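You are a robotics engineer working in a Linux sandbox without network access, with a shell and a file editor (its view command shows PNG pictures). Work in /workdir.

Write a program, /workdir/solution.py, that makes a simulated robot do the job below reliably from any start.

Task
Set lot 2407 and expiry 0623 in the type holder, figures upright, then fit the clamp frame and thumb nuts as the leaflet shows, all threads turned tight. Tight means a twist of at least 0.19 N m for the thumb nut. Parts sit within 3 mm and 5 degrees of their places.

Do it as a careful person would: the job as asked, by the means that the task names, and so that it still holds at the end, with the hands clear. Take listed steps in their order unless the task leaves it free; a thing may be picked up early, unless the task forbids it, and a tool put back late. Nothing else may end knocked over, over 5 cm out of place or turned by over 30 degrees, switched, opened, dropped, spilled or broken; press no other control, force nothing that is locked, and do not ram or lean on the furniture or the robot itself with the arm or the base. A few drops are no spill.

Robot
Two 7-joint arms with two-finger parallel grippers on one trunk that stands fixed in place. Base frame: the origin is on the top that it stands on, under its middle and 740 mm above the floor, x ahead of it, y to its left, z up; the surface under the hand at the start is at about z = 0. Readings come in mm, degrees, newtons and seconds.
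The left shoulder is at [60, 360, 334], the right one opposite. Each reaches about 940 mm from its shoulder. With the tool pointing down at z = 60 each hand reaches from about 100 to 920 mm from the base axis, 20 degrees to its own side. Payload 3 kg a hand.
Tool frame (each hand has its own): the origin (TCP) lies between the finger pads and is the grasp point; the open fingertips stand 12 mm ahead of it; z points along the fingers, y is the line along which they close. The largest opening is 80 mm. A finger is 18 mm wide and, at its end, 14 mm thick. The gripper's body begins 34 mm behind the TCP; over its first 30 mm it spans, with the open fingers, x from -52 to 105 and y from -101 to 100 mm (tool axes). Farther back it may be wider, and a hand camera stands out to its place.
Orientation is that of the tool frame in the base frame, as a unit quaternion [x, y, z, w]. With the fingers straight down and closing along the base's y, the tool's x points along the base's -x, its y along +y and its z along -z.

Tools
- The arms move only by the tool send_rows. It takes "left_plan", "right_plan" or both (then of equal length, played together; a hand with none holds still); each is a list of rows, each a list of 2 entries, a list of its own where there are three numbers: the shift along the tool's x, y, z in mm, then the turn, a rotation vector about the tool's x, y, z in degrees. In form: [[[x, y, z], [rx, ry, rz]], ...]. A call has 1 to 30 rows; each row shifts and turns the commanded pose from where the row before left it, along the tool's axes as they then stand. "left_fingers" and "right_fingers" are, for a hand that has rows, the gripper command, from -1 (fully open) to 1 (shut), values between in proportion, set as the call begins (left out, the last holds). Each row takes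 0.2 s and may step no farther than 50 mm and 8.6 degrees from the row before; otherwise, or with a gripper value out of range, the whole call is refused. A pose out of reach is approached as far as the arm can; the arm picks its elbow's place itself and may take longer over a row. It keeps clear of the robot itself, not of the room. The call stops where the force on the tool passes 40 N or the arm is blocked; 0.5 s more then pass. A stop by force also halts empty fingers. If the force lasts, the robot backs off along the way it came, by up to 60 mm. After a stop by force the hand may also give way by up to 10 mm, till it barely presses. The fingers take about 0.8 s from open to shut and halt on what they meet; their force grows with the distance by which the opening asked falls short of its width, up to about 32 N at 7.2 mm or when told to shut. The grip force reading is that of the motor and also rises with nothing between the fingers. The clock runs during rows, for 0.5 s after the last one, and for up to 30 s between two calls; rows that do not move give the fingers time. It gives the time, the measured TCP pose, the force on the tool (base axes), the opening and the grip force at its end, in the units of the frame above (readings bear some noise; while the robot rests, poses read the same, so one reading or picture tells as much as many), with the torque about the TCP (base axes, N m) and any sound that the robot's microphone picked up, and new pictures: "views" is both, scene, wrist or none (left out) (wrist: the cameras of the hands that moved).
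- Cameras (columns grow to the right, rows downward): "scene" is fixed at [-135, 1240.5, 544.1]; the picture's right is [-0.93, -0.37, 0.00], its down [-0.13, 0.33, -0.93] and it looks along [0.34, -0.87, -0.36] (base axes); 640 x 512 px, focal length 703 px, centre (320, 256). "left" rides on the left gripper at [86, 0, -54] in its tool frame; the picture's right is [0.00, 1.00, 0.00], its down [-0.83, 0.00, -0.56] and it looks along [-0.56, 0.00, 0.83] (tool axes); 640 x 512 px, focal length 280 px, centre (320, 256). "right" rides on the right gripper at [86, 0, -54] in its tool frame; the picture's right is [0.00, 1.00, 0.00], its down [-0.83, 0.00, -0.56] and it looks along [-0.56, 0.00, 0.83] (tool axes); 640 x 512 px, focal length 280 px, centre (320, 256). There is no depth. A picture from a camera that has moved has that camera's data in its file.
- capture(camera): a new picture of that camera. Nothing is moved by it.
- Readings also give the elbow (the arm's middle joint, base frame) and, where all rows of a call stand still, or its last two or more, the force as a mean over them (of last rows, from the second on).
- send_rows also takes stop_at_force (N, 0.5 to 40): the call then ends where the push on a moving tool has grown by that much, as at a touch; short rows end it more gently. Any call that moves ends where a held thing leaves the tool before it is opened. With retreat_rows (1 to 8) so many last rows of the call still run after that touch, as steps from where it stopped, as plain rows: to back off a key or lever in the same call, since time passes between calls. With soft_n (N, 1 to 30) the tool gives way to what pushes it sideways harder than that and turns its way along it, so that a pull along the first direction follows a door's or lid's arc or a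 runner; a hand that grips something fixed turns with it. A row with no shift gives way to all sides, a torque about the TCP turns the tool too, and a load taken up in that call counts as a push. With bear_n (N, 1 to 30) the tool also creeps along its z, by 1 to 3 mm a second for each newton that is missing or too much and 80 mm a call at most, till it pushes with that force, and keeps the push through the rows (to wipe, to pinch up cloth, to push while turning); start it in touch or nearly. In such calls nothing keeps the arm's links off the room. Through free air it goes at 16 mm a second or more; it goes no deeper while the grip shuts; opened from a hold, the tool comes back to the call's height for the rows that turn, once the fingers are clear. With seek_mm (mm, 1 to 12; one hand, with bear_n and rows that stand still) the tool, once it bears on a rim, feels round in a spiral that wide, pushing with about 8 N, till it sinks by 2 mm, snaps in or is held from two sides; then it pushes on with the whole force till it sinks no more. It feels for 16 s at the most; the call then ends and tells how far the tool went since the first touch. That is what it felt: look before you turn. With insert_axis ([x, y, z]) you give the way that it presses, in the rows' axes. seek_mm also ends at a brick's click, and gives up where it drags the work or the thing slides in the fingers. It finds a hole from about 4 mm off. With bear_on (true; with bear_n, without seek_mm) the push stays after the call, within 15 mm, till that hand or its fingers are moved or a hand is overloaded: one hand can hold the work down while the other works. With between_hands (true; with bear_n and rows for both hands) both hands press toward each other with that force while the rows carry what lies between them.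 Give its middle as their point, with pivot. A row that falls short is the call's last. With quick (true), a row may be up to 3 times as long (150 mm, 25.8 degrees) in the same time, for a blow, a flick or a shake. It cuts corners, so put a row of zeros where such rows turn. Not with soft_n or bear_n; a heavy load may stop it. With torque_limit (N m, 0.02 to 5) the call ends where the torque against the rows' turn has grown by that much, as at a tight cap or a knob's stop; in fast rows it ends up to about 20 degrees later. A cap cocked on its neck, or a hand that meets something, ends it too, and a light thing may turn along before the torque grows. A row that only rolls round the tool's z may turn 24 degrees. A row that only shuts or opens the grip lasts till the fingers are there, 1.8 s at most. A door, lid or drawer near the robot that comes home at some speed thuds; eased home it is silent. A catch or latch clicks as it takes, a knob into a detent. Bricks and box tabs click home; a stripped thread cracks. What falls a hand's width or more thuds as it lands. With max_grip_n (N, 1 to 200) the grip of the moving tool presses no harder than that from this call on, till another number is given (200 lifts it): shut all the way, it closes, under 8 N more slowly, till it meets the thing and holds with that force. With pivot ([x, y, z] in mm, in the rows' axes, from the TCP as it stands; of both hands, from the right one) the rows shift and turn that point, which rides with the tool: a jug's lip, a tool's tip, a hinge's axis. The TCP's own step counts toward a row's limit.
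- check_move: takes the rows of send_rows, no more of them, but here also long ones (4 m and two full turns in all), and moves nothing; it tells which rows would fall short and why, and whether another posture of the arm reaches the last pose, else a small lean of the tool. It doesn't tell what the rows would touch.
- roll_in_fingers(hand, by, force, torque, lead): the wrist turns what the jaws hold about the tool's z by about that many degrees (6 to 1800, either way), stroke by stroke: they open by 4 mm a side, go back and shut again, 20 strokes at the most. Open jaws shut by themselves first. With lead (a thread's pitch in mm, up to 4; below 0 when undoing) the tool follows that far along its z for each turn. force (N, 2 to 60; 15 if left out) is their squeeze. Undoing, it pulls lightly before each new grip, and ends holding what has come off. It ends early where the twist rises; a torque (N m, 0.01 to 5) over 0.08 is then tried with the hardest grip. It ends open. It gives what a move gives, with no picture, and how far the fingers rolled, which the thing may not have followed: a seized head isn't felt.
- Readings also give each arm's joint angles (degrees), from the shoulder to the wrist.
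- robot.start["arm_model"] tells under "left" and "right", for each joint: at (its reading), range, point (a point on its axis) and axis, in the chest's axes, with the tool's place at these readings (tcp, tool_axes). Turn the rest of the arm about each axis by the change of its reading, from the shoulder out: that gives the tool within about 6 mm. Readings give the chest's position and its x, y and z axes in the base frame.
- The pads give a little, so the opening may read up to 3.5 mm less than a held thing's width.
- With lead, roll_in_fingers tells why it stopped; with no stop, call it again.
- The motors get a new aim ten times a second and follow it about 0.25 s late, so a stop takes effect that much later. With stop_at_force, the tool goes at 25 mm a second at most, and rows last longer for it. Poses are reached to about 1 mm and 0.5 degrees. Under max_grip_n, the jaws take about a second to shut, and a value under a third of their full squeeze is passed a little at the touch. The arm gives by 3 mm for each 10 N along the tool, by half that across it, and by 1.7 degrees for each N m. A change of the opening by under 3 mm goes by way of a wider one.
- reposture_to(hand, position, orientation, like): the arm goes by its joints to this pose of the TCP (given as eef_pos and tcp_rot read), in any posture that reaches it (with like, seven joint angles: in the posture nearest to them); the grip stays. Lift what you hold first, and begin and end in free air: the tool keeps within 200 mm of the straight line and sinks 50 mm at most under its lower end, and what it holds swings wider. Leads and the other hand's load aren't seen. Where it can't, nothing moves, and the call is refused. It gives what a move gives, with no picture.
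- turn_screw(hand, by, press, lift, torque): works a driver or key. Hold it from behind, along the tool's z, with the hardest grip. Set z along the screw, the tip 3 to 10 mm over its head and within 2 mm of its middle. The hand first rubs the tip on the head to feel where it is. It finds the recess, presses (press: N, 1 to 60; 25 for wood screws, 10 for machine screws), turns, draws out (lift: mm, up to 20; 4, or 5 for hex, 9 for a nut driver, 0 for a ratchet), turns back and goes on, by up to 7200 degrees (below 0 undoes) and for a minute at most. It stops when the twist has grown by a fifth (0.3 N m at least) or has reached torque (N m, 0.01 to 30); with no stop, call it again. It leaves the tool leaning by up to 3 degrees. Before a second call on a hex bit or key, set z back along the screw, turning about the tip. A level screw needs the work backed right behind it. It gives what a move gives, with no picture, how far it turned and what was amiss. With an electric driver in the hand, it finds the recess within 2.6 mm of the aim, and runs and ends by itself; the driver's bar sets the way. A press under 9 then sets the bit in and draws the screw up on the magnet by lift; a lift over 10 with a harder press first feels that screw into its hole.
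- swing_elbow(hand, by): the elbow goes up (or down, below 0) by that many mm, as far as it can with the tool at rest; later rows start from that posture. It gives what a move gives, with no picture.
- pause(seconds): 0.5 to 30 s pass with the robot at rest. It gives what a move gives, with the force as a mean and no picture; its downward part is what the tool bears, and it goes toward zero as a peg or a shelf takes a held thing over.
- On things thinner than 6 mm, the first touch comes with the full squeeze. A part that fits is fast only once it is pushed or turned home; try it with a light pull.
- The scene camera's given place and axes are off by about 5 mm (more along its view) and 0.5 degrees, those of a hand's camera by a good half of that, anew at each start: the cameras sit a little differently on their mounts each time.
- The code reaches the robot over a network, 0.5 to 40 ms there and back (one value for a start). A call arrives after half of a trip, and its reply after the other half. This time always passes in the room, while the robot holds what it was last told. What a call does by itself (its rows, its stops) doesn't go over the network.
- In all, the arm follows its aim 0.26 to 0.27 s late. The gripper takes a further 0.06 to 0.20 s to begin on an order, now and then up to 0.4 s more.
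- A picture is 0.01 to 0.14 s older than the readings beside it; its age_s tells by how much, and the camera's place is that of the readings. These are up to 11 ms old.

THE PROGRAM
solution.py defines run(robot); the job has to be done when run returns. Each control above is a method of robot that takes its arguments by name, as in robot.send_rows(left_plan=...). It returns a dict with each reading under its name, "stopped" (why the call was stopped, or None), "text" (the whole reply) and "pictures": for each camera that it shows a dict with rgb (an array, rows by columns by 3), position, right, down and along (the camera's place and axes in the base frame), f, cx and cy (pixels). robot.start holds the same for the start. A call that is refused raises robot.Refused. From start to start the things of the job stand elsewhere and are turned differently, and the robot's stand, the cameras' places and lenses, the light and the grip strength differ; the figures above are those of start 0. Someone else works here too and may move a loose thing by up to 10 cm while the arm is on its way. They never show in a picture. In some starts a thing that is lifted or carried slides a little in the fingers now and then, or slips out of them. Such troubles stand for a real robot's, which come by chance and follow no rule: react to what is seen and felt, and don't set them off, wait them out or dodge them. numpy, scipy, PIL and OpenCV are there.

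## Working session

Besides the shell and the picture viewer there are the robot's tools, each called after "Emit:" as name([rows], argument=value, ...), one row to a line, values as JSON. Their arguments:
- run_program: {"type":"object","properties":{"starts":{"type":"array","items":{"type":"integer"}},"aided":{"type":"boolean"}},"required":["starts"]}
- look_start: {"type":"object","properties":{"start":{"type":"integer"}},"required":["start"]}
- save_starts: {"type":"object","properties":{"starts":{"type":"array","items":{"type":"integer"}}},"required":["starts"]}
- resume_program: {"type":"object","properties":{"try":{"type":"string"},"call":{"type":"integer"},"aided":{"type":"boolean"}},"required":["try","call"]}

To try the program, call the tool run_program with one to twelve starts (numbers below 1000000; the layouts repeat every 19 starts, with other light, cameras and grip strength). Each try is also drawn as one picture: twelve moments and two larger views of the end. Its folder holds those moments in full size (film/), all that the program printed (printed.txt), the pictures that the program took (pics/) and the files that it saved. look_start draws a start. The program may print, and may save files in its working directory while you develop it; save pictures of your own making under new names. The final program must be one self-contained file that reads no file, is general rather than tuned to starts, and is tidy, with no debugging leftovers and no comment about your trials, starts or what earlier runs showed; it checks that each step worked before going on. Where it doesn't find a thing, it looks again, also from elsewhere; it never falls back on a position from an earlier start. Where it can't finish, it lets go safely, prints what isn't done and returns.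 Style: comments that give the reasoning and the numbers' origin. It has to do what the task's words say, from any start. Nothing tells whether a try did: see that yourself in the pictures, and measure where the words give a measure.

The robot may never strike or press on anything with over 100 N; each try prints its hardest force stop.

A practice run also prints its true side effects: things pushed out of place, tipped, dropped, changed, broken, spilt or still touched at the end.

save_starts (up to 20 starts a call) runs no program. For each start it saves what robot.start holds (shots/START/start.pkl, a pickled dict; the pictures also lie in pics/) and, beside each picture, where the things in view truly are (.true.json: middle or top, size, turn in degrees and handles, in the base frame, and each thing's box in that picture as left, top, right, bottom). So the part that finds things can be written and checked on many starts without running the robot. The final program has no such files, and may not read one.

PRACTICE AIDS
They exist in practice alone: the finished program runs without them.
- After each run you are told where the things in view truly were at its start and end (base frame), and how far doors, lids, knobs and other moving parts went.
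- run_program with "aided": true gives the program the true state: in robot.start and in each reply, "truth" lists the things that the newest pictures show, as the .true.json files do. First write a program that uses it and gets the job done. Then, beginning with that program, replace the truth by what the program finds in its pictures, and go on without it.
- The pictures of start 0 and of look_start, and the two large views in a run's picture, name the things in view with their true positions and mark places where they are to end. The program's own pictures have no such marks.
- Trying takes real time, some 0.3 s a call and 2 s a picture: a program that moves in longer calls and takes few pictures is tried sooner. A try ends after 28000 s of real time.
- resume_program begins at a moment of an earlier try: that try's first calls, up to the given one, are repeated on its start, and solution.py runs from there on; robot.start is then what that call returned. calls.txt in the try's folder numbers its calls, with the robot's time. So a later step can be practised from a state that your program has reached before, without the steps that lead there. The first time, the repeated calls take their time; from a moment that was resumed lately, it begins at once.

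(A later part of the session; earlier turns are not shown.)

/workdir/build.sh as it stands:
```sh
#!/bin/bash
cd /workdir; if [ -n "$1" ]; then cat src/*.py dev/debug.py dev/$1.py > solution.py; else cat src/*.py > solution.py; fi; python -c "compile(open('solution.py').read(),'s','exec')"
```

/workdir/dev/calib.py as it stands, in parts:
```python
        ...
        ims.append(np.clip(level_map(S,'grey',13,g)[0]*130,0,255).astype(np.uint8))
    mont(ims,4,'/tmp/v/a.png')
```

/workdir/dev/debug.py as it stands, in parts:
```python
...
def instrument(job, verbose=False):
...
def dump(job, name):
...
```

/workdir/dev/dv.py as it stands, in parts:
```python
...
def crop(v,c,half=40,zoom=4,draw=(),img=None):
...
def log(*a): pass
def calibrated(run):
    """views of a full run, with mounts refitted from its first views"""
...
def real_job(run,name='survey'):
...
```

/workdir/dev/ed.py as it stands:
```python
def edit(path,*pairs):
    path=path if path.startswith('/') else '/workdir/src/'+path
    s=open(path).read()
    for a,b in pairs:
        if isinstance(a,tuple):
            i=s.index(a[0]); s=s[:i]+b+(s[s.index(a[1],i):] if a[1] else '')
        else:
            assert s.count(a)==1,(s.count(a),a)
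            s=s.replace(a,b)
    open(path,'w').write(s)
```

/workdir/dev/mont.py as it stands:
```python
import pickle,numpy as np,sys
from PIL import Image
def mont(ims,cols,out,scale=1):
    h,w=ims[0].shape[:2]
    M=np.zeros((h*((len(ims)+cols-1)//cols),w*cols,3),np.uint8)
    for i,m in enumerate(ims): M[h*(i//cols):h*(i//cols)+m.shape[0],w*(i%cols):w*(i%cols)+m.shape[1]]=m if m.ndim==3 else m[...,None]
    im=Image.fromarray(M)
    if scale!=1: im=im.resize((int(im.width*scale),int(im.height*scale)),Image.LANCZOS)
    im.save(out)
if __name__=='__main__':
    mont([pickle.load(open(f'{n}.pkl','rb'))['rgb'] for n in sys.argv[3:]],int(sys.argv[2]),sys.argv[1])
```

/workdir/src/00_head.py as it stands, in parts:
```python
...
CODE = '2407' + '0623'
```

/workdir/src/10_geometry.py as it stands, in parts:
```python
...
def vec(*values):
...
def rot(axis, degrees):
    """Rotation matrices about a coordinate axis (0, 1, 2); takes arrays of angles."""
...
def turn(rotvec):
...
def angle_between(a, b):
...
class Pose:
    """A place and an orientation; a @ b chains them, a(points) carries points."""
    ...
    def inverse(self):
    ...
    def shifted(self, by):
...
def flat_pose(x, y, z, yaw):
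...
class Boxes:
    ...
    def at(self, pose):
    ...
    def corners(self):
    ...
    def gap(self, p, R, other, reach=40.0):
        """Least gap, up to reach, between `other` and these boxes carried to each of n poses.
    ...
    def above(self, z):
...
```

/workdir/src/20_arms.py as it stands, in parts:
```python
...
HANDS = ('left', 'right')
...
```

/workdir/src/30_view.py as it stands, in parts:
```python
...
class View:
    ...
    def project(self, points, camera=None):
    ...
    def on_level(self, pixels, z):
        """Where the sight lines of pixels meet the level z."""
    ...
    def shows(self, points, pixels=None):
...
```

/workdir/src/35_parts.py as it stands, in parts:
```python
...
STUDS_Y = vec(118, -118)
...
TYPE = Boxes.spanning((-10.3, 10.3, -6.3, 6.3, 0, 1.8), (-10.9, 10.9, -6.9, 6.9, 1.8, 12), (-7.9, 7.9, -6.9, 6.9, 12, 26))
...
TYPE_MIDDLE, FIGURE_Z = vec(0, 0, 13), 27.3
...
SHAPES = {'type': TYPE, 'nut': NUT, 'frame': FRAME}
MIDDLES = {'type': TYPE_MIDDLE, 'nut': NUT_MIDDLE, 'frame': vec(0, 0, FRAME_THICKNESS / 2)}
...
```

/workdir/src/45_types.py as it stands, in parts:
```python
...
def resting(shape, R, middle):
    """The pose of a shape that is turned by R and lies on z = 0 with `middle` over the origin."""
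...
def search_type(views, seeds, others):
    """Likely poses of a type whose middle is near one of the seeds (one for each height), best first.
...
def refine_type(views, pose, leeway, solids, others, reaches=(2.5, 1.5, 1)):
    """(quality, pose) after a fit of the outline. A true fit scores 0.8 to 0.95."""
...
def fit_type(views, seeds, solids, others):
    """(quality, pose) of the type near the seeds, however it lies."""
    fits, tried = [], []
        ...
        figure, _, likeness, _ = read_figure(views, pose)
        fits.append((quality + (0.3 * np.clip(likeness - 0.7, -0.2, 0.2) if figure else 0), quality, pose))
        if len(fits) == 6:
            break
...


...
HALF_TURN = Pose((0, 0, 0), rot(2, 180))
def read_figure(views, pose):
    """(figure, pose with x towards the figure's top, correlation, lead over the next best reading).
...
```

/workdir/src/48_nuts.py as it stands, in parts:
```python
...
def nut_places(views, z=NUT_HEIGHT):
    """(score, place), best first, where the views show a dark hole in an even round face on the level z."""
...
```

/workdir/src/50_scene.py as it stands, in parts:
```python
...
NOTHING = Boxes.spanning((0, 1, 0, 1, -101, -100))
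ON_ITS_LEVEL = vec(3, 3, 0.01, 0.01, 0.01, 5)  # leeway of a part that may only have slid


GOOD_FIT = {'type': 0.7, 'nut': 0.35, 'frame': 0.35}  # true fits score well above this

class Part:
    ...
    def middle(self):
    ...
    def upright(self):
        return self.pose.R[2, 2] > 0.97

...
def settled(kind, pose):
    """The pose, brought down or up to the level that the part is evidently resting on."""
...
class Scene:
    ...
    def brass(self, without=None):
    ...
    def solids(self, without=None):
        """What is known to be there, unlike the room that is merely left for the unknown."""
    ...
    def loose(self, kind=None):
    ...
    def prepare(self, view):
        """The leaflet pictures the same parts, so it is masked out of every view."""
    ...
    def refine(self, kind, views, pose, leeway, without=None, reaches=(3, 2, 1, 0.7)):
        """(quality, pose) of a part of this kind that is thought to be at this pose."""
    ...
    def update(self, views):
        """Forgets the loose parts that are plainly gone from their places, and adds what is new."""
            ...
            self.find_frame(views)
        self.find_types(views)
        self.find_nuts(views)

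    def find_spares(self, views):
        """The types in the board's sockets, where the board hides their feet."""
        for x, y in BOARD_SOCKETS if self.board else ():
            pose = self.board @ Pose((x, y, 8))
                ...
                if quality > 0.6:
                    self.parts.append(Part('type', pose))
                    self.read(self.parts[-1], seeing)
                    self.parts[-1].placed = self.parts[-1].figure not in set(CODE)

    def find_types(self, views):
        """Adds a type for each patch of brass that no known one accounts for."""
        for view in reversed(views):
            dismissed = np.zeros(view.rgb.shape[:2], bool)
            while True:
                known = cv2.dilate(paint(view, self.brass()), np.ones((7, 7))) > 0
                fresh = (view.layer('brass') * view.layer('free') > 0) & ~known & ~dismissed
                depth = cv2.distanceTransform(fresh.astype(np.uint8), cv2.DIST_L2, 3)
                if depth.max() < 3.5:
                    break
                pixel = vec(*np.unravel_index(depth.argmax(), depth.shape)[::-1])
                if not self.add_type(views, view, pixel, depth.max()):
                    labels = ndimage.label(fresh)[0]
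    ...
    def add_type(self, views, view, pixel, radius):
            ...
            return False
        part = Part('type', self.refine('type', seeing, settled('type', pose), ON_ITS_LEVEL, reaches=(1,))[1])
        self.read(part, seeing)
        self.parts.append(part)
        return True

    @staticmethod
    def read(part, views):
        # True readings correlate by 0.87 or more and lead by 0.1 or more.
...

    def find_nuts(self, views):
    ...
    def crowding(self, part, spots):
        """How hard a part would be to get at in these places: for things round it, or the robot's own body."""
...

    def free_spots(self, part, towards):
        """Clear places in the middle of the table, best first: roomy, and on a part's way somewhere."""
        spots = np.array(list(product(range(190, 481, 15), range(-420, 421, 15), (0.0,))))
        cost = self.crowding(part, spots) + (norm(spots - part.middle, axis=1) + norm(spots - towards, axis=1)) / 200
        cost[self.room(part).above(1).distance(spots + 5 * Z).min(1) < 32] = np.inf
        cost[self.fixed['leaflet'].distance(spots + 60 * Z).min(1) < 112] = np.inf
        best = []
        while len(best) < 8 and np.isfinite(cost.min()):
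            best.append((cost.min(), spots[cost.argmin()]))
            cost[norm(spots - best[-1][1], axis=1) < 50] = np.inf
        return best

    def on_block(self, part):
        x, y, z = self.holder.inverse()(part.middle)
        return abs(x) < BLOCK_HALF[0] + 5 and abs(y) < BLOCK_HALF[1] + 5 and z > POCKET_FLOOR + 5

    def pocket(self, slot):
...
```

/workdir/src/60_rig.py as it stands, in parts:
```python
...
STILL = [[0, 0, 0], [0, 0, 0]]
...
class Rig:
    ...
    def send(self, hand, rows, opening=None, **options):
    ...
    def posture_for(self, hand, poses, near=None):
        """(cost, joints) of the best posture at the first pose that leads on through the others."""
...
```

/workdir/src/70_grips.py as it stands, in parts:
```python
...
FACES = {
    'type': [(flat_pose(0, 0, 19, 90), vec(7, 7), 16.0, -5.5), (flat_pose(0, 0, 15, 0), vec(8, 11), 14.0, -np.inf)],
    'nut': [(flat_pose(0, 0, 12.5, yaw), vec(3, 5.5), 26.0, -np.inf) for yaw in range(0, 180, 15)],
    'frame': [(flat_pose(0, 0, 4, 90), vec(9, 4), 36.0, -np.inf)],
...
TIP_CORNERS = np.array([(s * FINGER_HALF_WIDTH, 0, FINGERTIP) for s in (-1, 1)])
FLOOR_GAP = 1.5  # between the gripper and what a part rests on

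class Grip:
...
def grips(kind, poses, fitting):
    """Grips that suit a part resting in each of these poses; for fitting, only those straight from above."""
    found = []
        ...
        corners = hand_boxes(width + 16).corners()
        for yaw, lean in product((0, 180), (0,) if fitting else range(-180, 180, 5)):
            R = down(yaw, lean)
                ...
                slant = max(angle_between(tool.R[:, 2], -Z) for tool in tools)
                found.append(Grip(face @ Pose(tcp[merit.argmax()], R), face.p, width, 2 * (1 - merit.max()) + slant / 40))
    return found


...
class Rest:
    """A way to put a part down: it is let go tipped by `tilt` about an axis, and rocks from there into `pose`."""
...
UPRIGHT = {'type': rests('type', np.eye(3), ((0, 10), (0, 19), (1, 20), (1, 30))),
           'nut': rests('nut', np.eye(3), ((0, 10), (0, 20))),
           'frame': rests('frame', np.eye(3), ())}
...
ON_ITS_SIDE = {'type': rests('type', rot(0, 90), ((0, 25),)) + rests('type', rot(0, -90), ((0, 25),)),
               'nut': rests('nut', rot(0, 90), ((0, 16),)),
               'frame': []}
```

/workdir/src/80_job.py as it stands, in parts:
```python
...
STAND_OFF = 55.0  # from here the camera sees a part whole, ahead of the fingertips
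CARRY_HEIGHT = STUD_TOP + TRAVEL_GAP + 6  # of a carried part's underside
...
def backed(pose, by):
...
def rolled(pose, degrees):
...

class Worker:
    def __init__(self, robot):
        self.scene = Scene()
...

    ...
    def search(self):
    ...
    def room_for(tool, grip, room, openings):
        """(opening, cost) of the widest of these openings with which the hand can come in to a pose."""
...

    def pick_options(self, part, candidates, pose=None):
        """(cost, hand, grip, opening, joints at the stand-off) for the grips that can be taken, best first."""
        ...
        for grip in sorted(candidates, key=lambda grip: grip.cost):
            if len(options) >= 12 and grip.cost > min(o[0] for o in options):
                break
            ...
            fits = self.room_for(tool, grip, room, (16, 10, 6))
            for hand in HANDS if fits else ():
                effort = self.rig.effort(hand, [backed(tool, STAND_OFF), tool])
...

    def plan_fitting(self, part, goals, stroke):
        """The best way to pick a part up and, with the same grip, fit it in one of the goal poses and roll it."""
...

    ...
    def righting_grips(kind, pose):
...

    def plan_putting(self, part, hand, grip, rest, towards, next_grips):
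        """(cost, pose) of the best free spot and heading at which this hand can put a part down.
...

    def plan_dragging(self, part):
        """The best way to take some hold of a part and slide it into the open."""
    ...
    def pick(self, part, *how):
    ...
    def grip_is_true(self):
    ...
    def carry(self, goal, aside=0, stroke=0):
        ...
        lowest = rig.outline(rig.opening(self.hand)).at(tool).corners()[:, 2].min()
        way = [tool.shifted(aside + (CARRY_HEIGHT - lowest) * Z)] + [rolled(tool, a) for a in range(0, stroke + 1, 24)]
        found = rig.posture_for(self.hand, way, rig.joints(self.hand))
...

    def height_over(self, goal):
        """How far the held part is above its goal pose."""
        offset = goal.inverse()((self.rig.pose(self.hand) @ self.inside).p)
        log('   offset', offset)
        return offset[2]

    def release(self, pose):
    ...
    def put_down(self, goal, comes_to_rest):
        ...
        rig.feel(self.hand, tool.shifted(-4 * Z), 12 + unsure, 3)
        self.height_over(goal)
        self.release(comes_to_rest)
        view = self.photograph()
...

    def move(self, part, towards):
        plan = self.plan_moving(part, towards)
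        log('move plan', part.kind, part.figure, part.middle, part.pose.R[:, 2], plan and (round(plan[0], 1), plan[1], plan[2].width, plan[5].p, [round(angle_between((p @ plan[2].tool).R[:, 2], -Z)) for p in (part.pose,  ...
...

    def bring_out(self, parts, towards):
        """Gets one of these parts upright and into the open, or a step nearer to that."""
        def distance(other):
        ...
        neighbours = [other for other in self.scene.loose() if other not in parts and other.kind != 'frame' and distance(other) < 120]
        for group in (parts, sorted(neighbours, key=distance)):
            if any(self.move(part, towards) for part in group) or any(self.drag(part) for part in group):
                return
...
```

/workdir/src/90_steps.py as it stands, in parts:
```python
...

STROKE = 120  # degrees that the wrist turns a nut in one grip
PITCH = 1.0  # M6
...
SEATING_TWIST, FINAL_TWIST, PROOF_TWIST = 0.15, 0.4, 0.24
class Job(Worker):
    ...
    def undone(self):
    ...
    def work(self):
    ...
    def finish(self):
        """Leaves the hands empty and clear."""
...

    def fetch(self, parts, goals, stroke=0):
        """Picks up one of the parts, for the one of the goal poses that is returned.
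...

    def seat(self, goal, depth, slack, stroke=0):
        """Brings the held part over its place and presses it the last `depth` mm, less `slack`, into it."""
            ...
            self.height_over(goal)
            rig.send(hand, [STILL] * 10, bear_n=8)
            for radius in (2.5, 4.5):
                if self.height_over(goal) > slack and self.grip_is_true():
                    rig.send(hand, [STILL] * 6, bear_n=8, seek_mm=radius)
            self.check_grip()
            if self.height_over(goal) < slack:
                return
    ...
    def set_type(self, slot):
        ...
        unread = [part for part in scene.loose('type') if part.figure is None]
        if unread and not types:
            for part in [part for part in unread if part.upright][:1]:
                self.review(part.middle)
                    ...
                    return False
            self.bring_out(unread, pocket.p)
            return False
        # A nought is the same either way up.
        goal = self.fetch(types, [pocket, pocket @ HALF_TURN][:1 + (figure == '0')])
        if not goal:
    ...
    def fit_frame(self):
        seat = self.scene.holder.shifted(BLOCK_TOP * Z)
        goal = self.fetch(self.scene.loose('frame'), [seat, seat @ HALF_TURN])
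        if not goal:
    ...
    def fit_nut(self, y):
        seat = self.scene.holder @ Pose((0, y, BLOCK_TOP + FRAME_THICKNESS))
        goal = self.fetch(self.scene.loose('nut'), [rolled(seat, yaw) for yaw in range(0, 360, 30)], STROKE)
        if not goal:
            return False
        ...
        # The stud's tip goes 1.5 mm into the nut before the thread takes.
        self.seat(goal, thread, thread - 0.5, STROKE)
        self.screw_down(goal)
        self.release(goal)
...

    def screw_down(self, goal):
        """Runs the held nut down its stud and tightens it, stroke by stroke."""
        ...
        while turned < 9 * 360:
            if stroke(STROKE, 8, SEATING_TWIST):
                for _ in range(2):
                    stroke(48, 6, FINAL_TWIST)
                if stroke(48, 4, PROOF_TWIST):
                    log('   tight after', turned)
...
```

```bash
cd /workdir && python - <<'E'
import sys; sys.path.insert(0,'dev')
from ed import edit
edit('70_grips.py',
("""    'type': [(flat_pose(0, 0, 19, 90), vec(7, 7), 16.0, -5.5), (flat_pose(0, 0, 15, 0), vec(8, 11), 14.0, -np.inf)],
""","""    'type': [(flat_pose(0, 0, 19, 90), vec(7, 7), 16.0, -5.5), (flat_pose(0, 0, 15, 0), vec(8, 11), 14.0, -np.inf),
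             (Pose((0, 0, 14), rot(0, 90)), vec(8, 7), 28.0, -np.inf)],
"""),
("""FLOOR_GAP = 1.5""","""# A nut has to be held straight to be turned. For a type the hand may lean, to keep off the other arm.
FITTING_LEANS = {'type': (0, -15, 15, -30, 30), 'nut': (0,), 'frame': (0,)}
FLOOR_GAP = 1.5"""),
("for fitting, only those straight from above.","for fitting, only those from above."),
("product((0, 180), (0,) if fitting else range(-180, 180, 5))","product((0, 180), FITTING_LEANS[kind] if fitting else range(-180, 180, 5))"),
("""                found.append(Grip(face @ Pose(tcp[merit.argmax()], R), face.p, width, 2 * (1 - merit.max()) + slant / 40))
""","""                cost = 2 * (1 - merit.max()) + slant / (12 if fitting else 40)
                found.append(Grip(face @ Pose(tcp[merit.argmax()], R), face.p, width, cost))
"""))
edit('80_job.py',
("""class Worker:
""","""def strokes(tool, stroke):
    return [rolled(tool, a) for a in range(0, stroke + 1, 24)]


class Berth:
    \"\"\"Where a part is to be fitted: in one of the goal poses, with room to roll it there by `stroke`.\"\"\"

    def __init__(self, rig, goals, stroke=0):
        self.rig, self.goals, self.stroke = rig, goals, stroke
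        self.known = {}

    def effort(self, hand, grip):
        \"\"\"(cost, goal) of the best goal that a hand can reach with this grip, or None.\"\"\"
        found = []
        for goal in self.goals:
            tool = goal @ grip.tool
            key = hand, tuple((12 * tool.R).round().flat)
            if key not in self.known:
                self.known[key] = self.rig.posture_for(hand, [tool.shifted(45 * Z)] + strokes(tool, self.stroke))
            if self.known[key]:
                found.append((self.known[key][0], goal))
        return min(found, key=lambda f: f[0], default=None)


class Worker:
"""),
(("    def plan_fitting(","    @staticmethod\n    def righting_grips"),
'''    def plan_fitting(self, part, berth, pose=None):
        """The best way to pick a part up, where it is or from a given pose, and fit it with the same grip."""
        pose, plans = pose or part.pose, []
        candidates = grips(part.kind, [pose, berth.goals[0]], True) if pose.R[2, 2] > UPRIGHT_COSINE else []
        for hand in HANDS:
            usable = [grip for grip in candidates if berth.effort(hand, grip)]
            for cost, _, grip, opening, q in self.pick_options(part, usable, pose, (hand,)):
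                effort, goal = berth.effort(hand, grip)
                plans.append((cost + effort, hand, grip, opening, q, goal))
        return min(plans, key=lambda plan: plan[0], default=None)

    def plan_moving(self, part, berth):
        """The best way to pick a part up and put it down upright on a free spot, ready for its berth if it has one.

        Failing that, it is laid where it can be stood up from: on its side, or just as it lies now.
        """
        as_it_lies = Rest(part.kind, resting(SHAPES[part.kind], part.pose.R, MIDDLES[part.kind]))
        spots = self.scene.free_spots(part, berth.goals[0].p if berth else part.middle)
        for choice in (UPRIGHT[part.kind], ON_ITS_SIDE[part.kind] + [as_it_lies] * (not part.upright)):
            best = None
            for rest in choice:
                if choice is UPRIGHT[part.kind]:
                    sequel = berth and partial(self.plan_fitting, part, berth)
                else:
                    sequel = partial(self.plan_righting, part, self.righting_grips(part.kind, rest.pose))
                options = self.pick_options(part, grips(part.kind, [part.pose, rest.let_go], False))
                for cost, hand, grip, opening, q in options[:6]:
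                    budget = best[0] - rest.cost - cost if best else np.inf
                    place = self.plan_putting(part, hand, grip, rest, spots, sequel, budget)
                    if place:
                        best = (rest.cost + cost + place[0], hand, grip, opening, q, place[1], rest)
            if best:
                return best
        return None

    def plan_righting(self, part, candidates, pose):
        return next(iter(self.pick_options(part, candidates, pose)), None)

'''),
(("    def plan_putting(","    def plan_dragging"),
'''    def plan_putting(self, part, hand, grip, rest, spots, sequel, budget):
        """(cost, pose) of the best spot and heading at which a hand can put a part down, if that is within budget.

        sequel(pose) plans the step after. It has to exist, and counts as far as it is awkward.
        """
        room, best = self.scene.room(part), None
        standing = room.above(1)
        for spot_cost, spot in spots:
            places = []
            for place in (flat_pose(*spot, yaw) for yaw in range(0, 360, 30) if spot_cost < budget - 0.5):
                goal = place @ rest.let_go
                tool = goal @ grip.tool
                found = (SHAPES[part.kind].gap(goal.p[None], goal.R[None], standing)[0] > 10
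                         and self.room_for(tool, grip, room, (16,))
                         and self.rig.posture_for(hand, [backed(tool, STAND_OFF), tool]))
                if found:
                    places.append((spot_cost + found[0], place))
            for cost, place in sorted(places, key=lambda p: p[0]):
                after = cost < budget and (sequel(place @ rest.pose) if sequel else (0,))
                if after and cost + max(after[0] - 3, 0) < budget:
                    budget = cost + max(after[0] - 3, 0)
                    best = budget, place
        return best

'''),
("def pick_options(self, part, candidates, pose=None):","def pick_options(self, part, candidates, pose=None, hands=HANDS):"),
("            if len(options) >= 12 and grip.cost > min(o[0] for o in options):","            if len(options) >= 6 * len(hands) and grip.cost > min(o[0] for o in options):"),
("for hand in HANDS if fits else ():","for hand in hands if fits else ():"),
("way = [tool.shifted(aside + (CARRY_HEIGHT - lowest) * Z)] + [rolled(tool, a) for a in range(0, stroke + 1, 24)]","way = [tool.shifted(aside + (CARRY_HEIGHT - lowest) * Z)] + strokes(tool, stroke)"),
("""    def move(self, part, towards):
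        plan = self.plan_moving(part, towards)""","""    def move(self, part, berth):
        plan = self.plan_moving(part, berth)"""),
("def bring_out(self, parts, towards):","def bring_out(self, parts, berth):"),
("""        for group in (parts, sorted(neighbours, key=distance)):
            if any(self.move(part, towards) for part in group)""","""        for group, bound_for in ((parts, berth), (sorted(neighbours, key=distance), None)):
            if any(self.move(part, bound_for) for part in group)"""),
)
edit('50_scene.py',
("self.pose.R[2, 2] > 0.97","self.pose.R[2, 2] > UPRIGHT_COSINE"),
("""ON_ITS_LEVEL = vec(3, 3, 0.01, 0.01, 0.01, 5)  # leeway of a part that may only have slid


""","""ON_ITS_LEVEL = vec(3, 3, 0.01, 0.01, 0.01, 5)  # leeway of a part that may only have slid
UPRIGHT_COSINE = 0.97
"""),
(("    def free_spots(","    def on_block"),
'''    def free_spots(self, part, towards):
        """(extra cost, place) of clear places in the middle of the table, best first: roomy, and on a part's way."""
        spots = np.array(list(product(range(190, 481, 15), range(-420, 421, 15), (0.0,))))
        cost = self.crowding(part, spots) + (norm(spots - part.middle, axis=1) + norm(spots - towards, axis=1)) / 200
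        cost[self.room(part).above(1).distance(spots + 5 * Z).min(1) < 32] = np.inf
        cost[self.fixed['leaflet'].distance(spots + 60 * Z).min(1) < 112] = np.inf
        cost[abs(spots[:, 1] - self.holder.p[1]) > 450] = np.inf  # the table ends some 650 mm from the holder
        least, best = cost.min(), []
        while len(best) < 10 and np.isfinite(cost.min()):
            best.append((cost.min() - least, spots[cost.argmin()]))
            cost[norm(spots - best[-1][1], axis=1) < 50] = np.inf
        return best

'''))
edit('90_steps.py',
("STROKE = 120  # degrees that the wrist turns a nut in one grip","LONG_STROKE, SHORT_STROKE = 120, 48  # degrees that the wrist turns a nut in one grip"),
(("    def fetch(","    def seat("),
'''    def fetch(self, parts, berth):
        """Picks up one of the parts, for the one of the berth's goal poses that is returned.

        Where something else has to be done first, that is done and None is returned.
        """
        scene = self.scene
        in_the_way = [part for part in scene.loose() if scene.on_block(part)]
        if not parts:
            self.search()
            return None
        plans = [(plan, part) for part in parts if in_the_way in ([], [part])
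                 for plan in [self.plan_fitting(part, berth)] if plan]
        log('fit plans', *[f'{plan[0]:.1f} {plan[1]} {part.middle.round()} lean {angle_between(plan[2].tool.R[:, 2], -Z):.0f}' for plan, part in plans])
        if plans:
            plan, part = min(plans, key=lambda p: p[0][0] + norm(p[1].middle - berth.goals[0].p) / 400)
            self.pick(part, *plan[1:5])
            return plan[5]
        if in_the_way:
            self.bring_out(in_the_way, None)
        else:
            self.bring_out(sorted(parts, key=lambda part: not part.upright), berth)
        return None

'''),
("""            rig.send(hand, [STILL] * 10, bear_n=8)
""","""            push = {'bear_n': 8, 'insert_axis': (-tool.R[2]).tolist()}  # straight down, in the tool's axes
            rig.send(hand, [STILL] * 10, **push)
"""),
("rig.send(hand, [STILL] * 6, bear_n=8, seek_mm=radius)","rig.send(hand, [STILL] * 6, seek_mm=radius, **push)"),
("""        if unread and not types:
""","""        either_way = Berth(self.rig, [pocket, pocket @ HALF_TURN])
        if unread and not types:
"""),
("self.bring_out(unread, pocket.p)","self.bring_out(unread, either_way)"),
("goal = self.fetch(types, [pocket, pocket @ HALF_TURN][:1 + (figure == '0')])","goal = self.fetch(types, either_way if figure == '0' else Berth(self.rig, [pocket]))"),
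("self.fetch(self.scene.loose('frame'), [seat, seat @ HALF_TURN])","self.fetch(self.scene.loose('frame'), Berth(self.rig, [seat, seat @ HALF_TURN]))"),
("""        goal = self.fetch(self.scene.loose('nut'), [rolled(seat, yaw) for yaw in range(0, 360, 30)], STROKE)
""","""        berth = Berth(self.rig, [rolled(seat, yaw) for yaw in range(0, 360, 30)], LONG_STROKE)
        # Close to an arm's foot the hand has little room to turn.
        if not any(berth.effort(hand, grip) for hand in HANDS for grip in grips('nut', [seat], True)[:4]):
            berth = Berth(self.rig, berth.goals, SHORT_STROKE)
        goal = self.fetch(self.scene.loose('nut'), berth)
"""),
("""        self.seat(goal, thread, thread - 0.5, STROKE)
        self.screw_down(goal)""","""        self.seat(goal, thread, thread - 0.5, berth.stroke)
        self.screw_down(goal, berth.stroke)"""),
("def screw_down(self, goal):","def screw_down(self, goal, span):"),
("if stroke(STROKE, 8, SEATING_TWIST):","if stroke(span, 8, SEATING_TWIST):"),
("stroke(48, 6, FINAL_TWIST)","stroke(SHORT_STROKE, 6, FINAL_TWIST)"),
("stroke(48, 4, PROOF_TWIST)","stroke(SHORT_STROKE, 4, PROOF_TWIST)"),
)
E
cat > /tmp/sim.py <<'E'
import sys; sys.path.insert(0,'/workdir/dev')
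from dv import *
import time
seed=int(sys.argv[1]); jitter=float(sys.argv[2]); rng=np.random.default_rng(seed)
for run in sys.argv[3:]:
    job=real_job(run); sc=job.scene
    t0=time.time(); print(run,end=': ')
    for k,part in enumerate(sc.loose()):
        keep=part.pose
        while jitter and part.kind!='frame':
            part.pose=flat_pose(*(keep.p[:2]+rng.uniform(40,100)*rot(2,rng.uniform(0,360))[:2,0]),keep.p[2] if not keep.R[2,2]>.97 else 0,rng.uniform(0,360))@Pose((0,0,0),keep.R)
            if SHAPES[part.kind].gap(part.pose.p[None],part.pose.R[None],sc.room(part).above(1))[0]>8 and min(norm(part.middle[:2]-b) for b in ((60,360),(60,-360),(-27,0)))>117 and part.middle[0]>60: break
        pk=sc.pocket(int(rng.choice([i for i,c in enumerate(CODE) if part.figure in (None,c)]))); seat=sc.holder.shifted(32*Z); st=sc.holder@Pose((0,rng.choice(STUDS_Y),40))
        goals,stroke={'type':([pk],0),'frame':([seat,seat@HALF_TURN],0),'nut':([rolled(st,a) for a in range(0,360,30)],120)}[part.kind]
        berth=Berth(job.rig,goals,stroke)
        if stroke and not any(berth.effort(hand, grip) for hand in HANDS for grip in grips('nut', [st], True)[:4]): berth=Berth(job.rig,goals,48)
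        out=f'{part.kind[0]}{part.figure or ""}{part.middle[:2].round().astype(int)}'; n=0; t1=time.time()
        for n in range(5):
            plan=job.plan_fitting(part,berth)
            if plan: out+=f' F{plan[0]:.1f}l{angle_between(plan[2].tool.R[:,2],-Z):.0f}'; break
            plan=job.plan_moving(part,berth)
            if plan: out+=f' M{plan[0]:.1f}w{plan[2].width:.0f}'; part.pose=plan[5]@plan[6].pose; continue
            plan=job.plan_dragging(part)
            if plan: out+=f' D{plan[0]:.1f}w{plan[2].width:.0f}'; part.pose=part.pose.shifted(plan[5]); continue
            out+=' NONE'; break
        if n or 'NONE' in out or plan[0]>3 or 'l0' not in out: print(out,f'({time.time()-t1:.0f}s)',end='; ')
        part.pose=keep
    print(f'{time.time()-t0:.0f}s',flush=True)
E
(python /tmp/sim.py 0 0 022_start25 022_start29 022_start30 022_start31 & python /tmp/sim.py 0 0 022_start22 022_start34 022_start36 022_start37 > /tmp/o2; wait; cat /tmp/o2)
```

```text
022_start25: f[ 283 -499] F6.8l0 (0s); t[268 -60] M4.5w16 M4.4w16 F1.6l0 (36s); t3[ 263 -158] F5.6l15 (1s); t0[ 394 -270] F3.5l15 (1s); t2[280 229] F5.4l0 (2s); t2[127 193] M2.4w14 F3.5l15 (35s); n[ 284 -250] F3.3l0 (3s); 85s
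022_start29: t[188 -35] M6.0w16 F1.5l0 (9s); t2[199 208] F4.3l0 (2s); t[307  30] M4.2w28 M4.7w16 F1.4l0 (14s); t7[453  36] M1.7w14 F1.4l0 (10s); 67s
022_start30: t[191 146] M8.5w16 F1.3l0 (6s); t3[165 230] F3.2l0 (2s); t0[452 152] F3.4l15 (2s); t6[268 470] F5.2l0 (2s); t4[185 317] F5.8l30 (1s); n[ 134 -222] M1.9w26 F1.9l0 (60s); 92s
022_start31: t[307 140] M5.9w16 F1.4l0 (5s); t0[202 236] F4.6l15 (2s); t3[438 185] F3.7l15 (1s); t7[168 313] M4.8w16 F1.4l0 (9s); t6[256 349] F5.3l15 (2s); t4[340 509] F3.3l0 (1s); 45s
022_start22: t0[ 95 -12] M2.2w14 F1.4l0 (24s); t2[399 -10] M1.6w14 F1.4l0 (12s); t2[218 246] F6.3l30 (2s); t0[491  94] M1.2w14 F1.5l0 (10s); n[ 222 -415] F5.7l0 (8s); 78s
022_start34: t4[228 172] M1.9w16 F1.4l0 (8s); t2[104 203] M2.1w14 F1.6l0 (16s); t7[425  78] F3.4l15 (2s); t6[211 432] F6.3l30 (1s); 58s
022_start36: t[190 104] M7.1w16 F1.6l0 (6s); t[192 251] NONE (5s); 46s
022_start37: f[ 452 -322] M3.1w36 F2.3l0 (3s); t6[469 145] F3.2l15 (2s); t2[ 458 -126] F3.3l15 (1s); t3[330 341] F3.3l0 (2s); 40s
```

```bash
cd /workdir && grep -c Berth src/80_job.py src/90_steps.py && ./build.sh full && cat > /tmp/mis.py <<'E'
import sys; sys.path.insert(0,'/workdir/dev')
from dv import *
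V,H,n=calibrated('022_start36'); job=real_job('022_start36'); sc=job.scene
bad=[p for p in sc.parts if p.pose.R[2,2]<-.9][0]; sc.parts.remove(bad)
for v in V: sc.prepare(v)
c=vec(193,250,13)
seeing=[v for v in V[:n] if v.shows(c)]
print([V.index(v) for v in seeing])
for view in seeing:
    pixel=view.project(c)
    seeds=np.array([view.on_level(pixel,z) for z in (13,7,10,*range(15,50,3))]); seeds=seeds[sc.solids().distance(seeds).min(1)<14.5]
    tried=[]
    print('view',V.index(view),seeds[:,2])
    for guess in search_type(seeing,seeds,sc.brass()):
        if any(guess.R[:,2]@t.R[:,2]>.9 and abs(guess.R[:,0]@t.R[:,0])>.9 for t in tried): continue
        tried.append(guess)
        q,pose=refine_type(seeing,guess,vec(3,3,1.5,.01,.01,8),sc.solids(),sc.brass())
        f,_,l,lead=read_figure(seeing,pose)
        print('  ',round(q,2),pose(TYPE_MIDDLE),pose.R[:,2],round(pose.yaw),f,round(l,2))
        if len(tried)==6: break
mont([crop(v,c,30,5) for v in seeing],4,'/tmp/v/a.png')
E
python /tmp/mis.py; grep -a -B3 -A3 'confirm' runs/022_start36/log.txt | head
```

```text
src/80_job.py:1
src/90_steps.py:5
[2, 3, 9]
view 2 [13.  7. 10.]
   0.81 [192.92 250.04  13.9 ] [ 0. -0.  1.] 71 0 0.96
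   0.77 [191.17 250.99   9.26] [-0.  0. -1.] 74 None 0.0
   0.71 [193.28 252.96  12.79] [ 0.28  0.94 -0.21] -107 None 0.0
   0.67 [191.84 251.47   9.41] [-0.13 -0.97 -0.21] 83 5 0.35
   0.81 [192.85 250.18  13.71] [ 0. -0.  1.] 69 0 0.95
   0.64 [192.27 249.95  13.99] [0. 0. 1.] 114 7 0.44
view 3 [13.  7. 10.]
   0.81 [192.92 250.04  13.9 ] [ 0. -0.  1.] 71 0 0.96
   0.77 [191.16 250.99   9.25] [-0.  0. -1.] 74 None 0.0
   0.71 [193.28 252.96  12.79] [ 0.28  0.94 -0.21] -107 None 0.0
   0.67 [191.21 251.75   9.32] [-0.15 -0.97 -0.21] 81 6 0.36
   0.81 [192.85 250.18  13.71] [ 0. -0.  1.] 69 0 0.95
   0.64 [192.27 249.95  13.99] [0. 0. 1.] 114 7 0.44
view 9 [13.  7. 10. 30. 33. 36. 39.]
   0.81 [192.92 250.04  13.9 ] [ 0. -0.  1.] 71 0 0.96
   0.77 [191.16 250.99   9.25] [-0.  0. -1.] 74 None 0.0
   0.71 [193.28 252.96  12.79] [ 0.28  0.94 -0.21] -107 None 0.0
   0.67 [191.91 251.44   9.58] [-0.12 -0.97 -0.21] 83 5 0.35
   0.81 [192.85 250.18  13.71] [ 0. -0.  1.] 69 0 0.95
   0.64 [192.27 249.95  13.99] [0. 0. 1.] 114 7 0.44
```

```bash
cd /workdir && python - <<'E'
import sys; sys.path.insert(0,'dev')
from ed import edit
edit('45_types.py',
("""        fits.append((quality + (0.3 * np.clip(likeness - 0.7, -0.2, 0.2) if figure else 0), quality, pose))
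""","""        if TYPE.at(pose).corners()[:, 2].min() < -2.5:
            quality -= 0.2  # it would reach into the table
        fits.append((quality + (0.3 * np.clip(likeness - 0.7, -0.2, 0.2) if figure else 0), quality, pose))
"""))
edit('50_scene.py',
("""        self.find_types(views)
        self.find_nuts(views)
""","""        self.find_types(views)
        for part in self.loose('type'):
            if part.figure is None:
                self.refit(part, views)
        self.find_nuts(views)
"""),
("""        part = Part('type', self.refine('type', seeing, settled('type', pose), ON_ITS_LEVEL, reaches=(1,))[1])
        self.read(part, seeing)
        self.parts.append(part)
        return True
""","""        self.parts.append(Part('type', pose))
        self.settle_type(self.parts[-1], pose, seeing)
        return True

    def refit(self, part, views):
        \"\"\"Fits a type afresh: the brass of a neighbour that was not yet known may have spoilt the first fit.\"\"\"
        seeing = [view for view in views if view.shows(part.middle)]
        if seeing:
            quality, pose = fit_type(seeing, part.middle + np.outer((0, -4, 4), Z), self.solids(part), self.brass(part))
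            if quality > GOOD_FIT['type']:
                self.settle_type(part, pose, seeing)

    def settle_type(self, part, pose, views):
        part.pose = self.refine('type', views, settled('type', pose), ON_ITS_LEVEL, part, reaches=(1,))[1]
        self.read(part, views)
"""))
edit('80_job.py',
("""    def height_over(self, goal):
        \"\"\"How far the held part is above its goal pose.\"\"\"
        offset = goal.inverse()((self.rig.pose(self.hand) @ self.inside).p)
        log('   offset', offset)
        return offset[2]
""","""    def is_down(self, goal, slack):
        \"\"\"Whether the held part is at its goal pose, or no more than `slack` above it.\"\"\"
        offset = goal.inverse()((self.rig.pose(self.hand) @ self.inside).p)
        log('   offset', offset)
        return offset[2] < slack and norm(offset[:2]) < 6
"""),
("        self.height_over(goal)\n",""))
edit('90_steps.py',
("            self.height_over(goal)\n",""),
("if self.height_over(goal) > slack and self.grip_is_true():","if not self.is_down(goal, slack) and self.grip_is_true():"),
("if self.height_over(goal) < slack:","if self.is_down(goal, slack):"))
E
cat > dev/full.py <<'E'
def run(robot):
    job = Job(robot); instrument(job)
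    recover, survey, count = job.recover, job.steps['finding the type holder'], [0]
    def logged_recover():
        count[0] += 1; dump(job, f'before{count[0]}'); recover()
        log('LOOSE', *[f'{p.kind} {p.figure} {p.middle.round()} {p.pose.R[:, 2].round(1)};' for p in job.scene.loose()])
        pickle.dump(_VIEWS, open('views.pkl', 'wb'))
    def logged_survey():
        r = survey(); dump(job, 'survey'); return r
    job.recover = logged_recover; job.steps['finding the type holder'] = logged_survey
    try:
        job.work(); job.finish()
    except Exception: log(traceback.format_exc()); print('EXCEPTION')
    log('UNDONE', job.undone()); print('undone', job.undone())
    finish(job)
E
./build.sh full && python - <<'E'
import sys; sys.path.insert(0,'/workdir/dev')
from dv import *
import time
V,H,n=calibrated('022_start36'); job=real_job('022_start36'); sc=job.scene; sc.parts=[]
for v in V: sc.prepare(v)
t=time.time(); sc.find_spares(V[:n]); sc.update(V[:n]); print(time.time()-t)
for p in sc.parts: print(p.kind,p.figure,p.middle,p.pose.R[:,2])
V,H,n=calibrated('022_start25'); job=real_job('022_start25'); sc=job.scene
for v in V: sc.prepare(v)
print([(round(s,2),p) for s,p in nut_places(V[:n])])
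E
```

```text
30.287764072418213
type 8 [340.04 144.96  21.  ] [-0. -0.  1.]
type 5 [339.96 241.33  21.  ] [-0. -0.  1.]
type 1 [390.04 240.94  21.  ] [ 0. -0.  1.]
frame None [ 396.1  -291.72   18.  ] [0. 0. 1.]
type 2 [350.27 -55.48  13.  ] [-0.  0.  1.]
type 0 [371.47   9.21  13.  ] [ 0. -0.  1.]
type None [190.52 104.4    6.9 ] [-0.76  0.65  0.  ]
type 3 [322.84  45.71  13.  ] [-0.  0.  1.]
type 6 [388.51 -31.43  13.  ] [-0. -0.  1.]
type 2 [194.72 189.69  13.  ] [-0.  0.  1.]
type 0 [192.72 250.12  13.  ] [ 0. -0.  1.]
type 7 [538.08 293.95  13.  ] [-0. -0.  1.]
nut None [ 130.18 -118.03   12.  ] [0. 0. 1.]
nut None [404.02 -82.95  12.  ] [-0.  0.  1.]
[(np.float32(0.67), array([ 127.5, -257.5,   18. ])), (np.float32(0.65), array([ 284.5, -250.5,   18. ]))]
```

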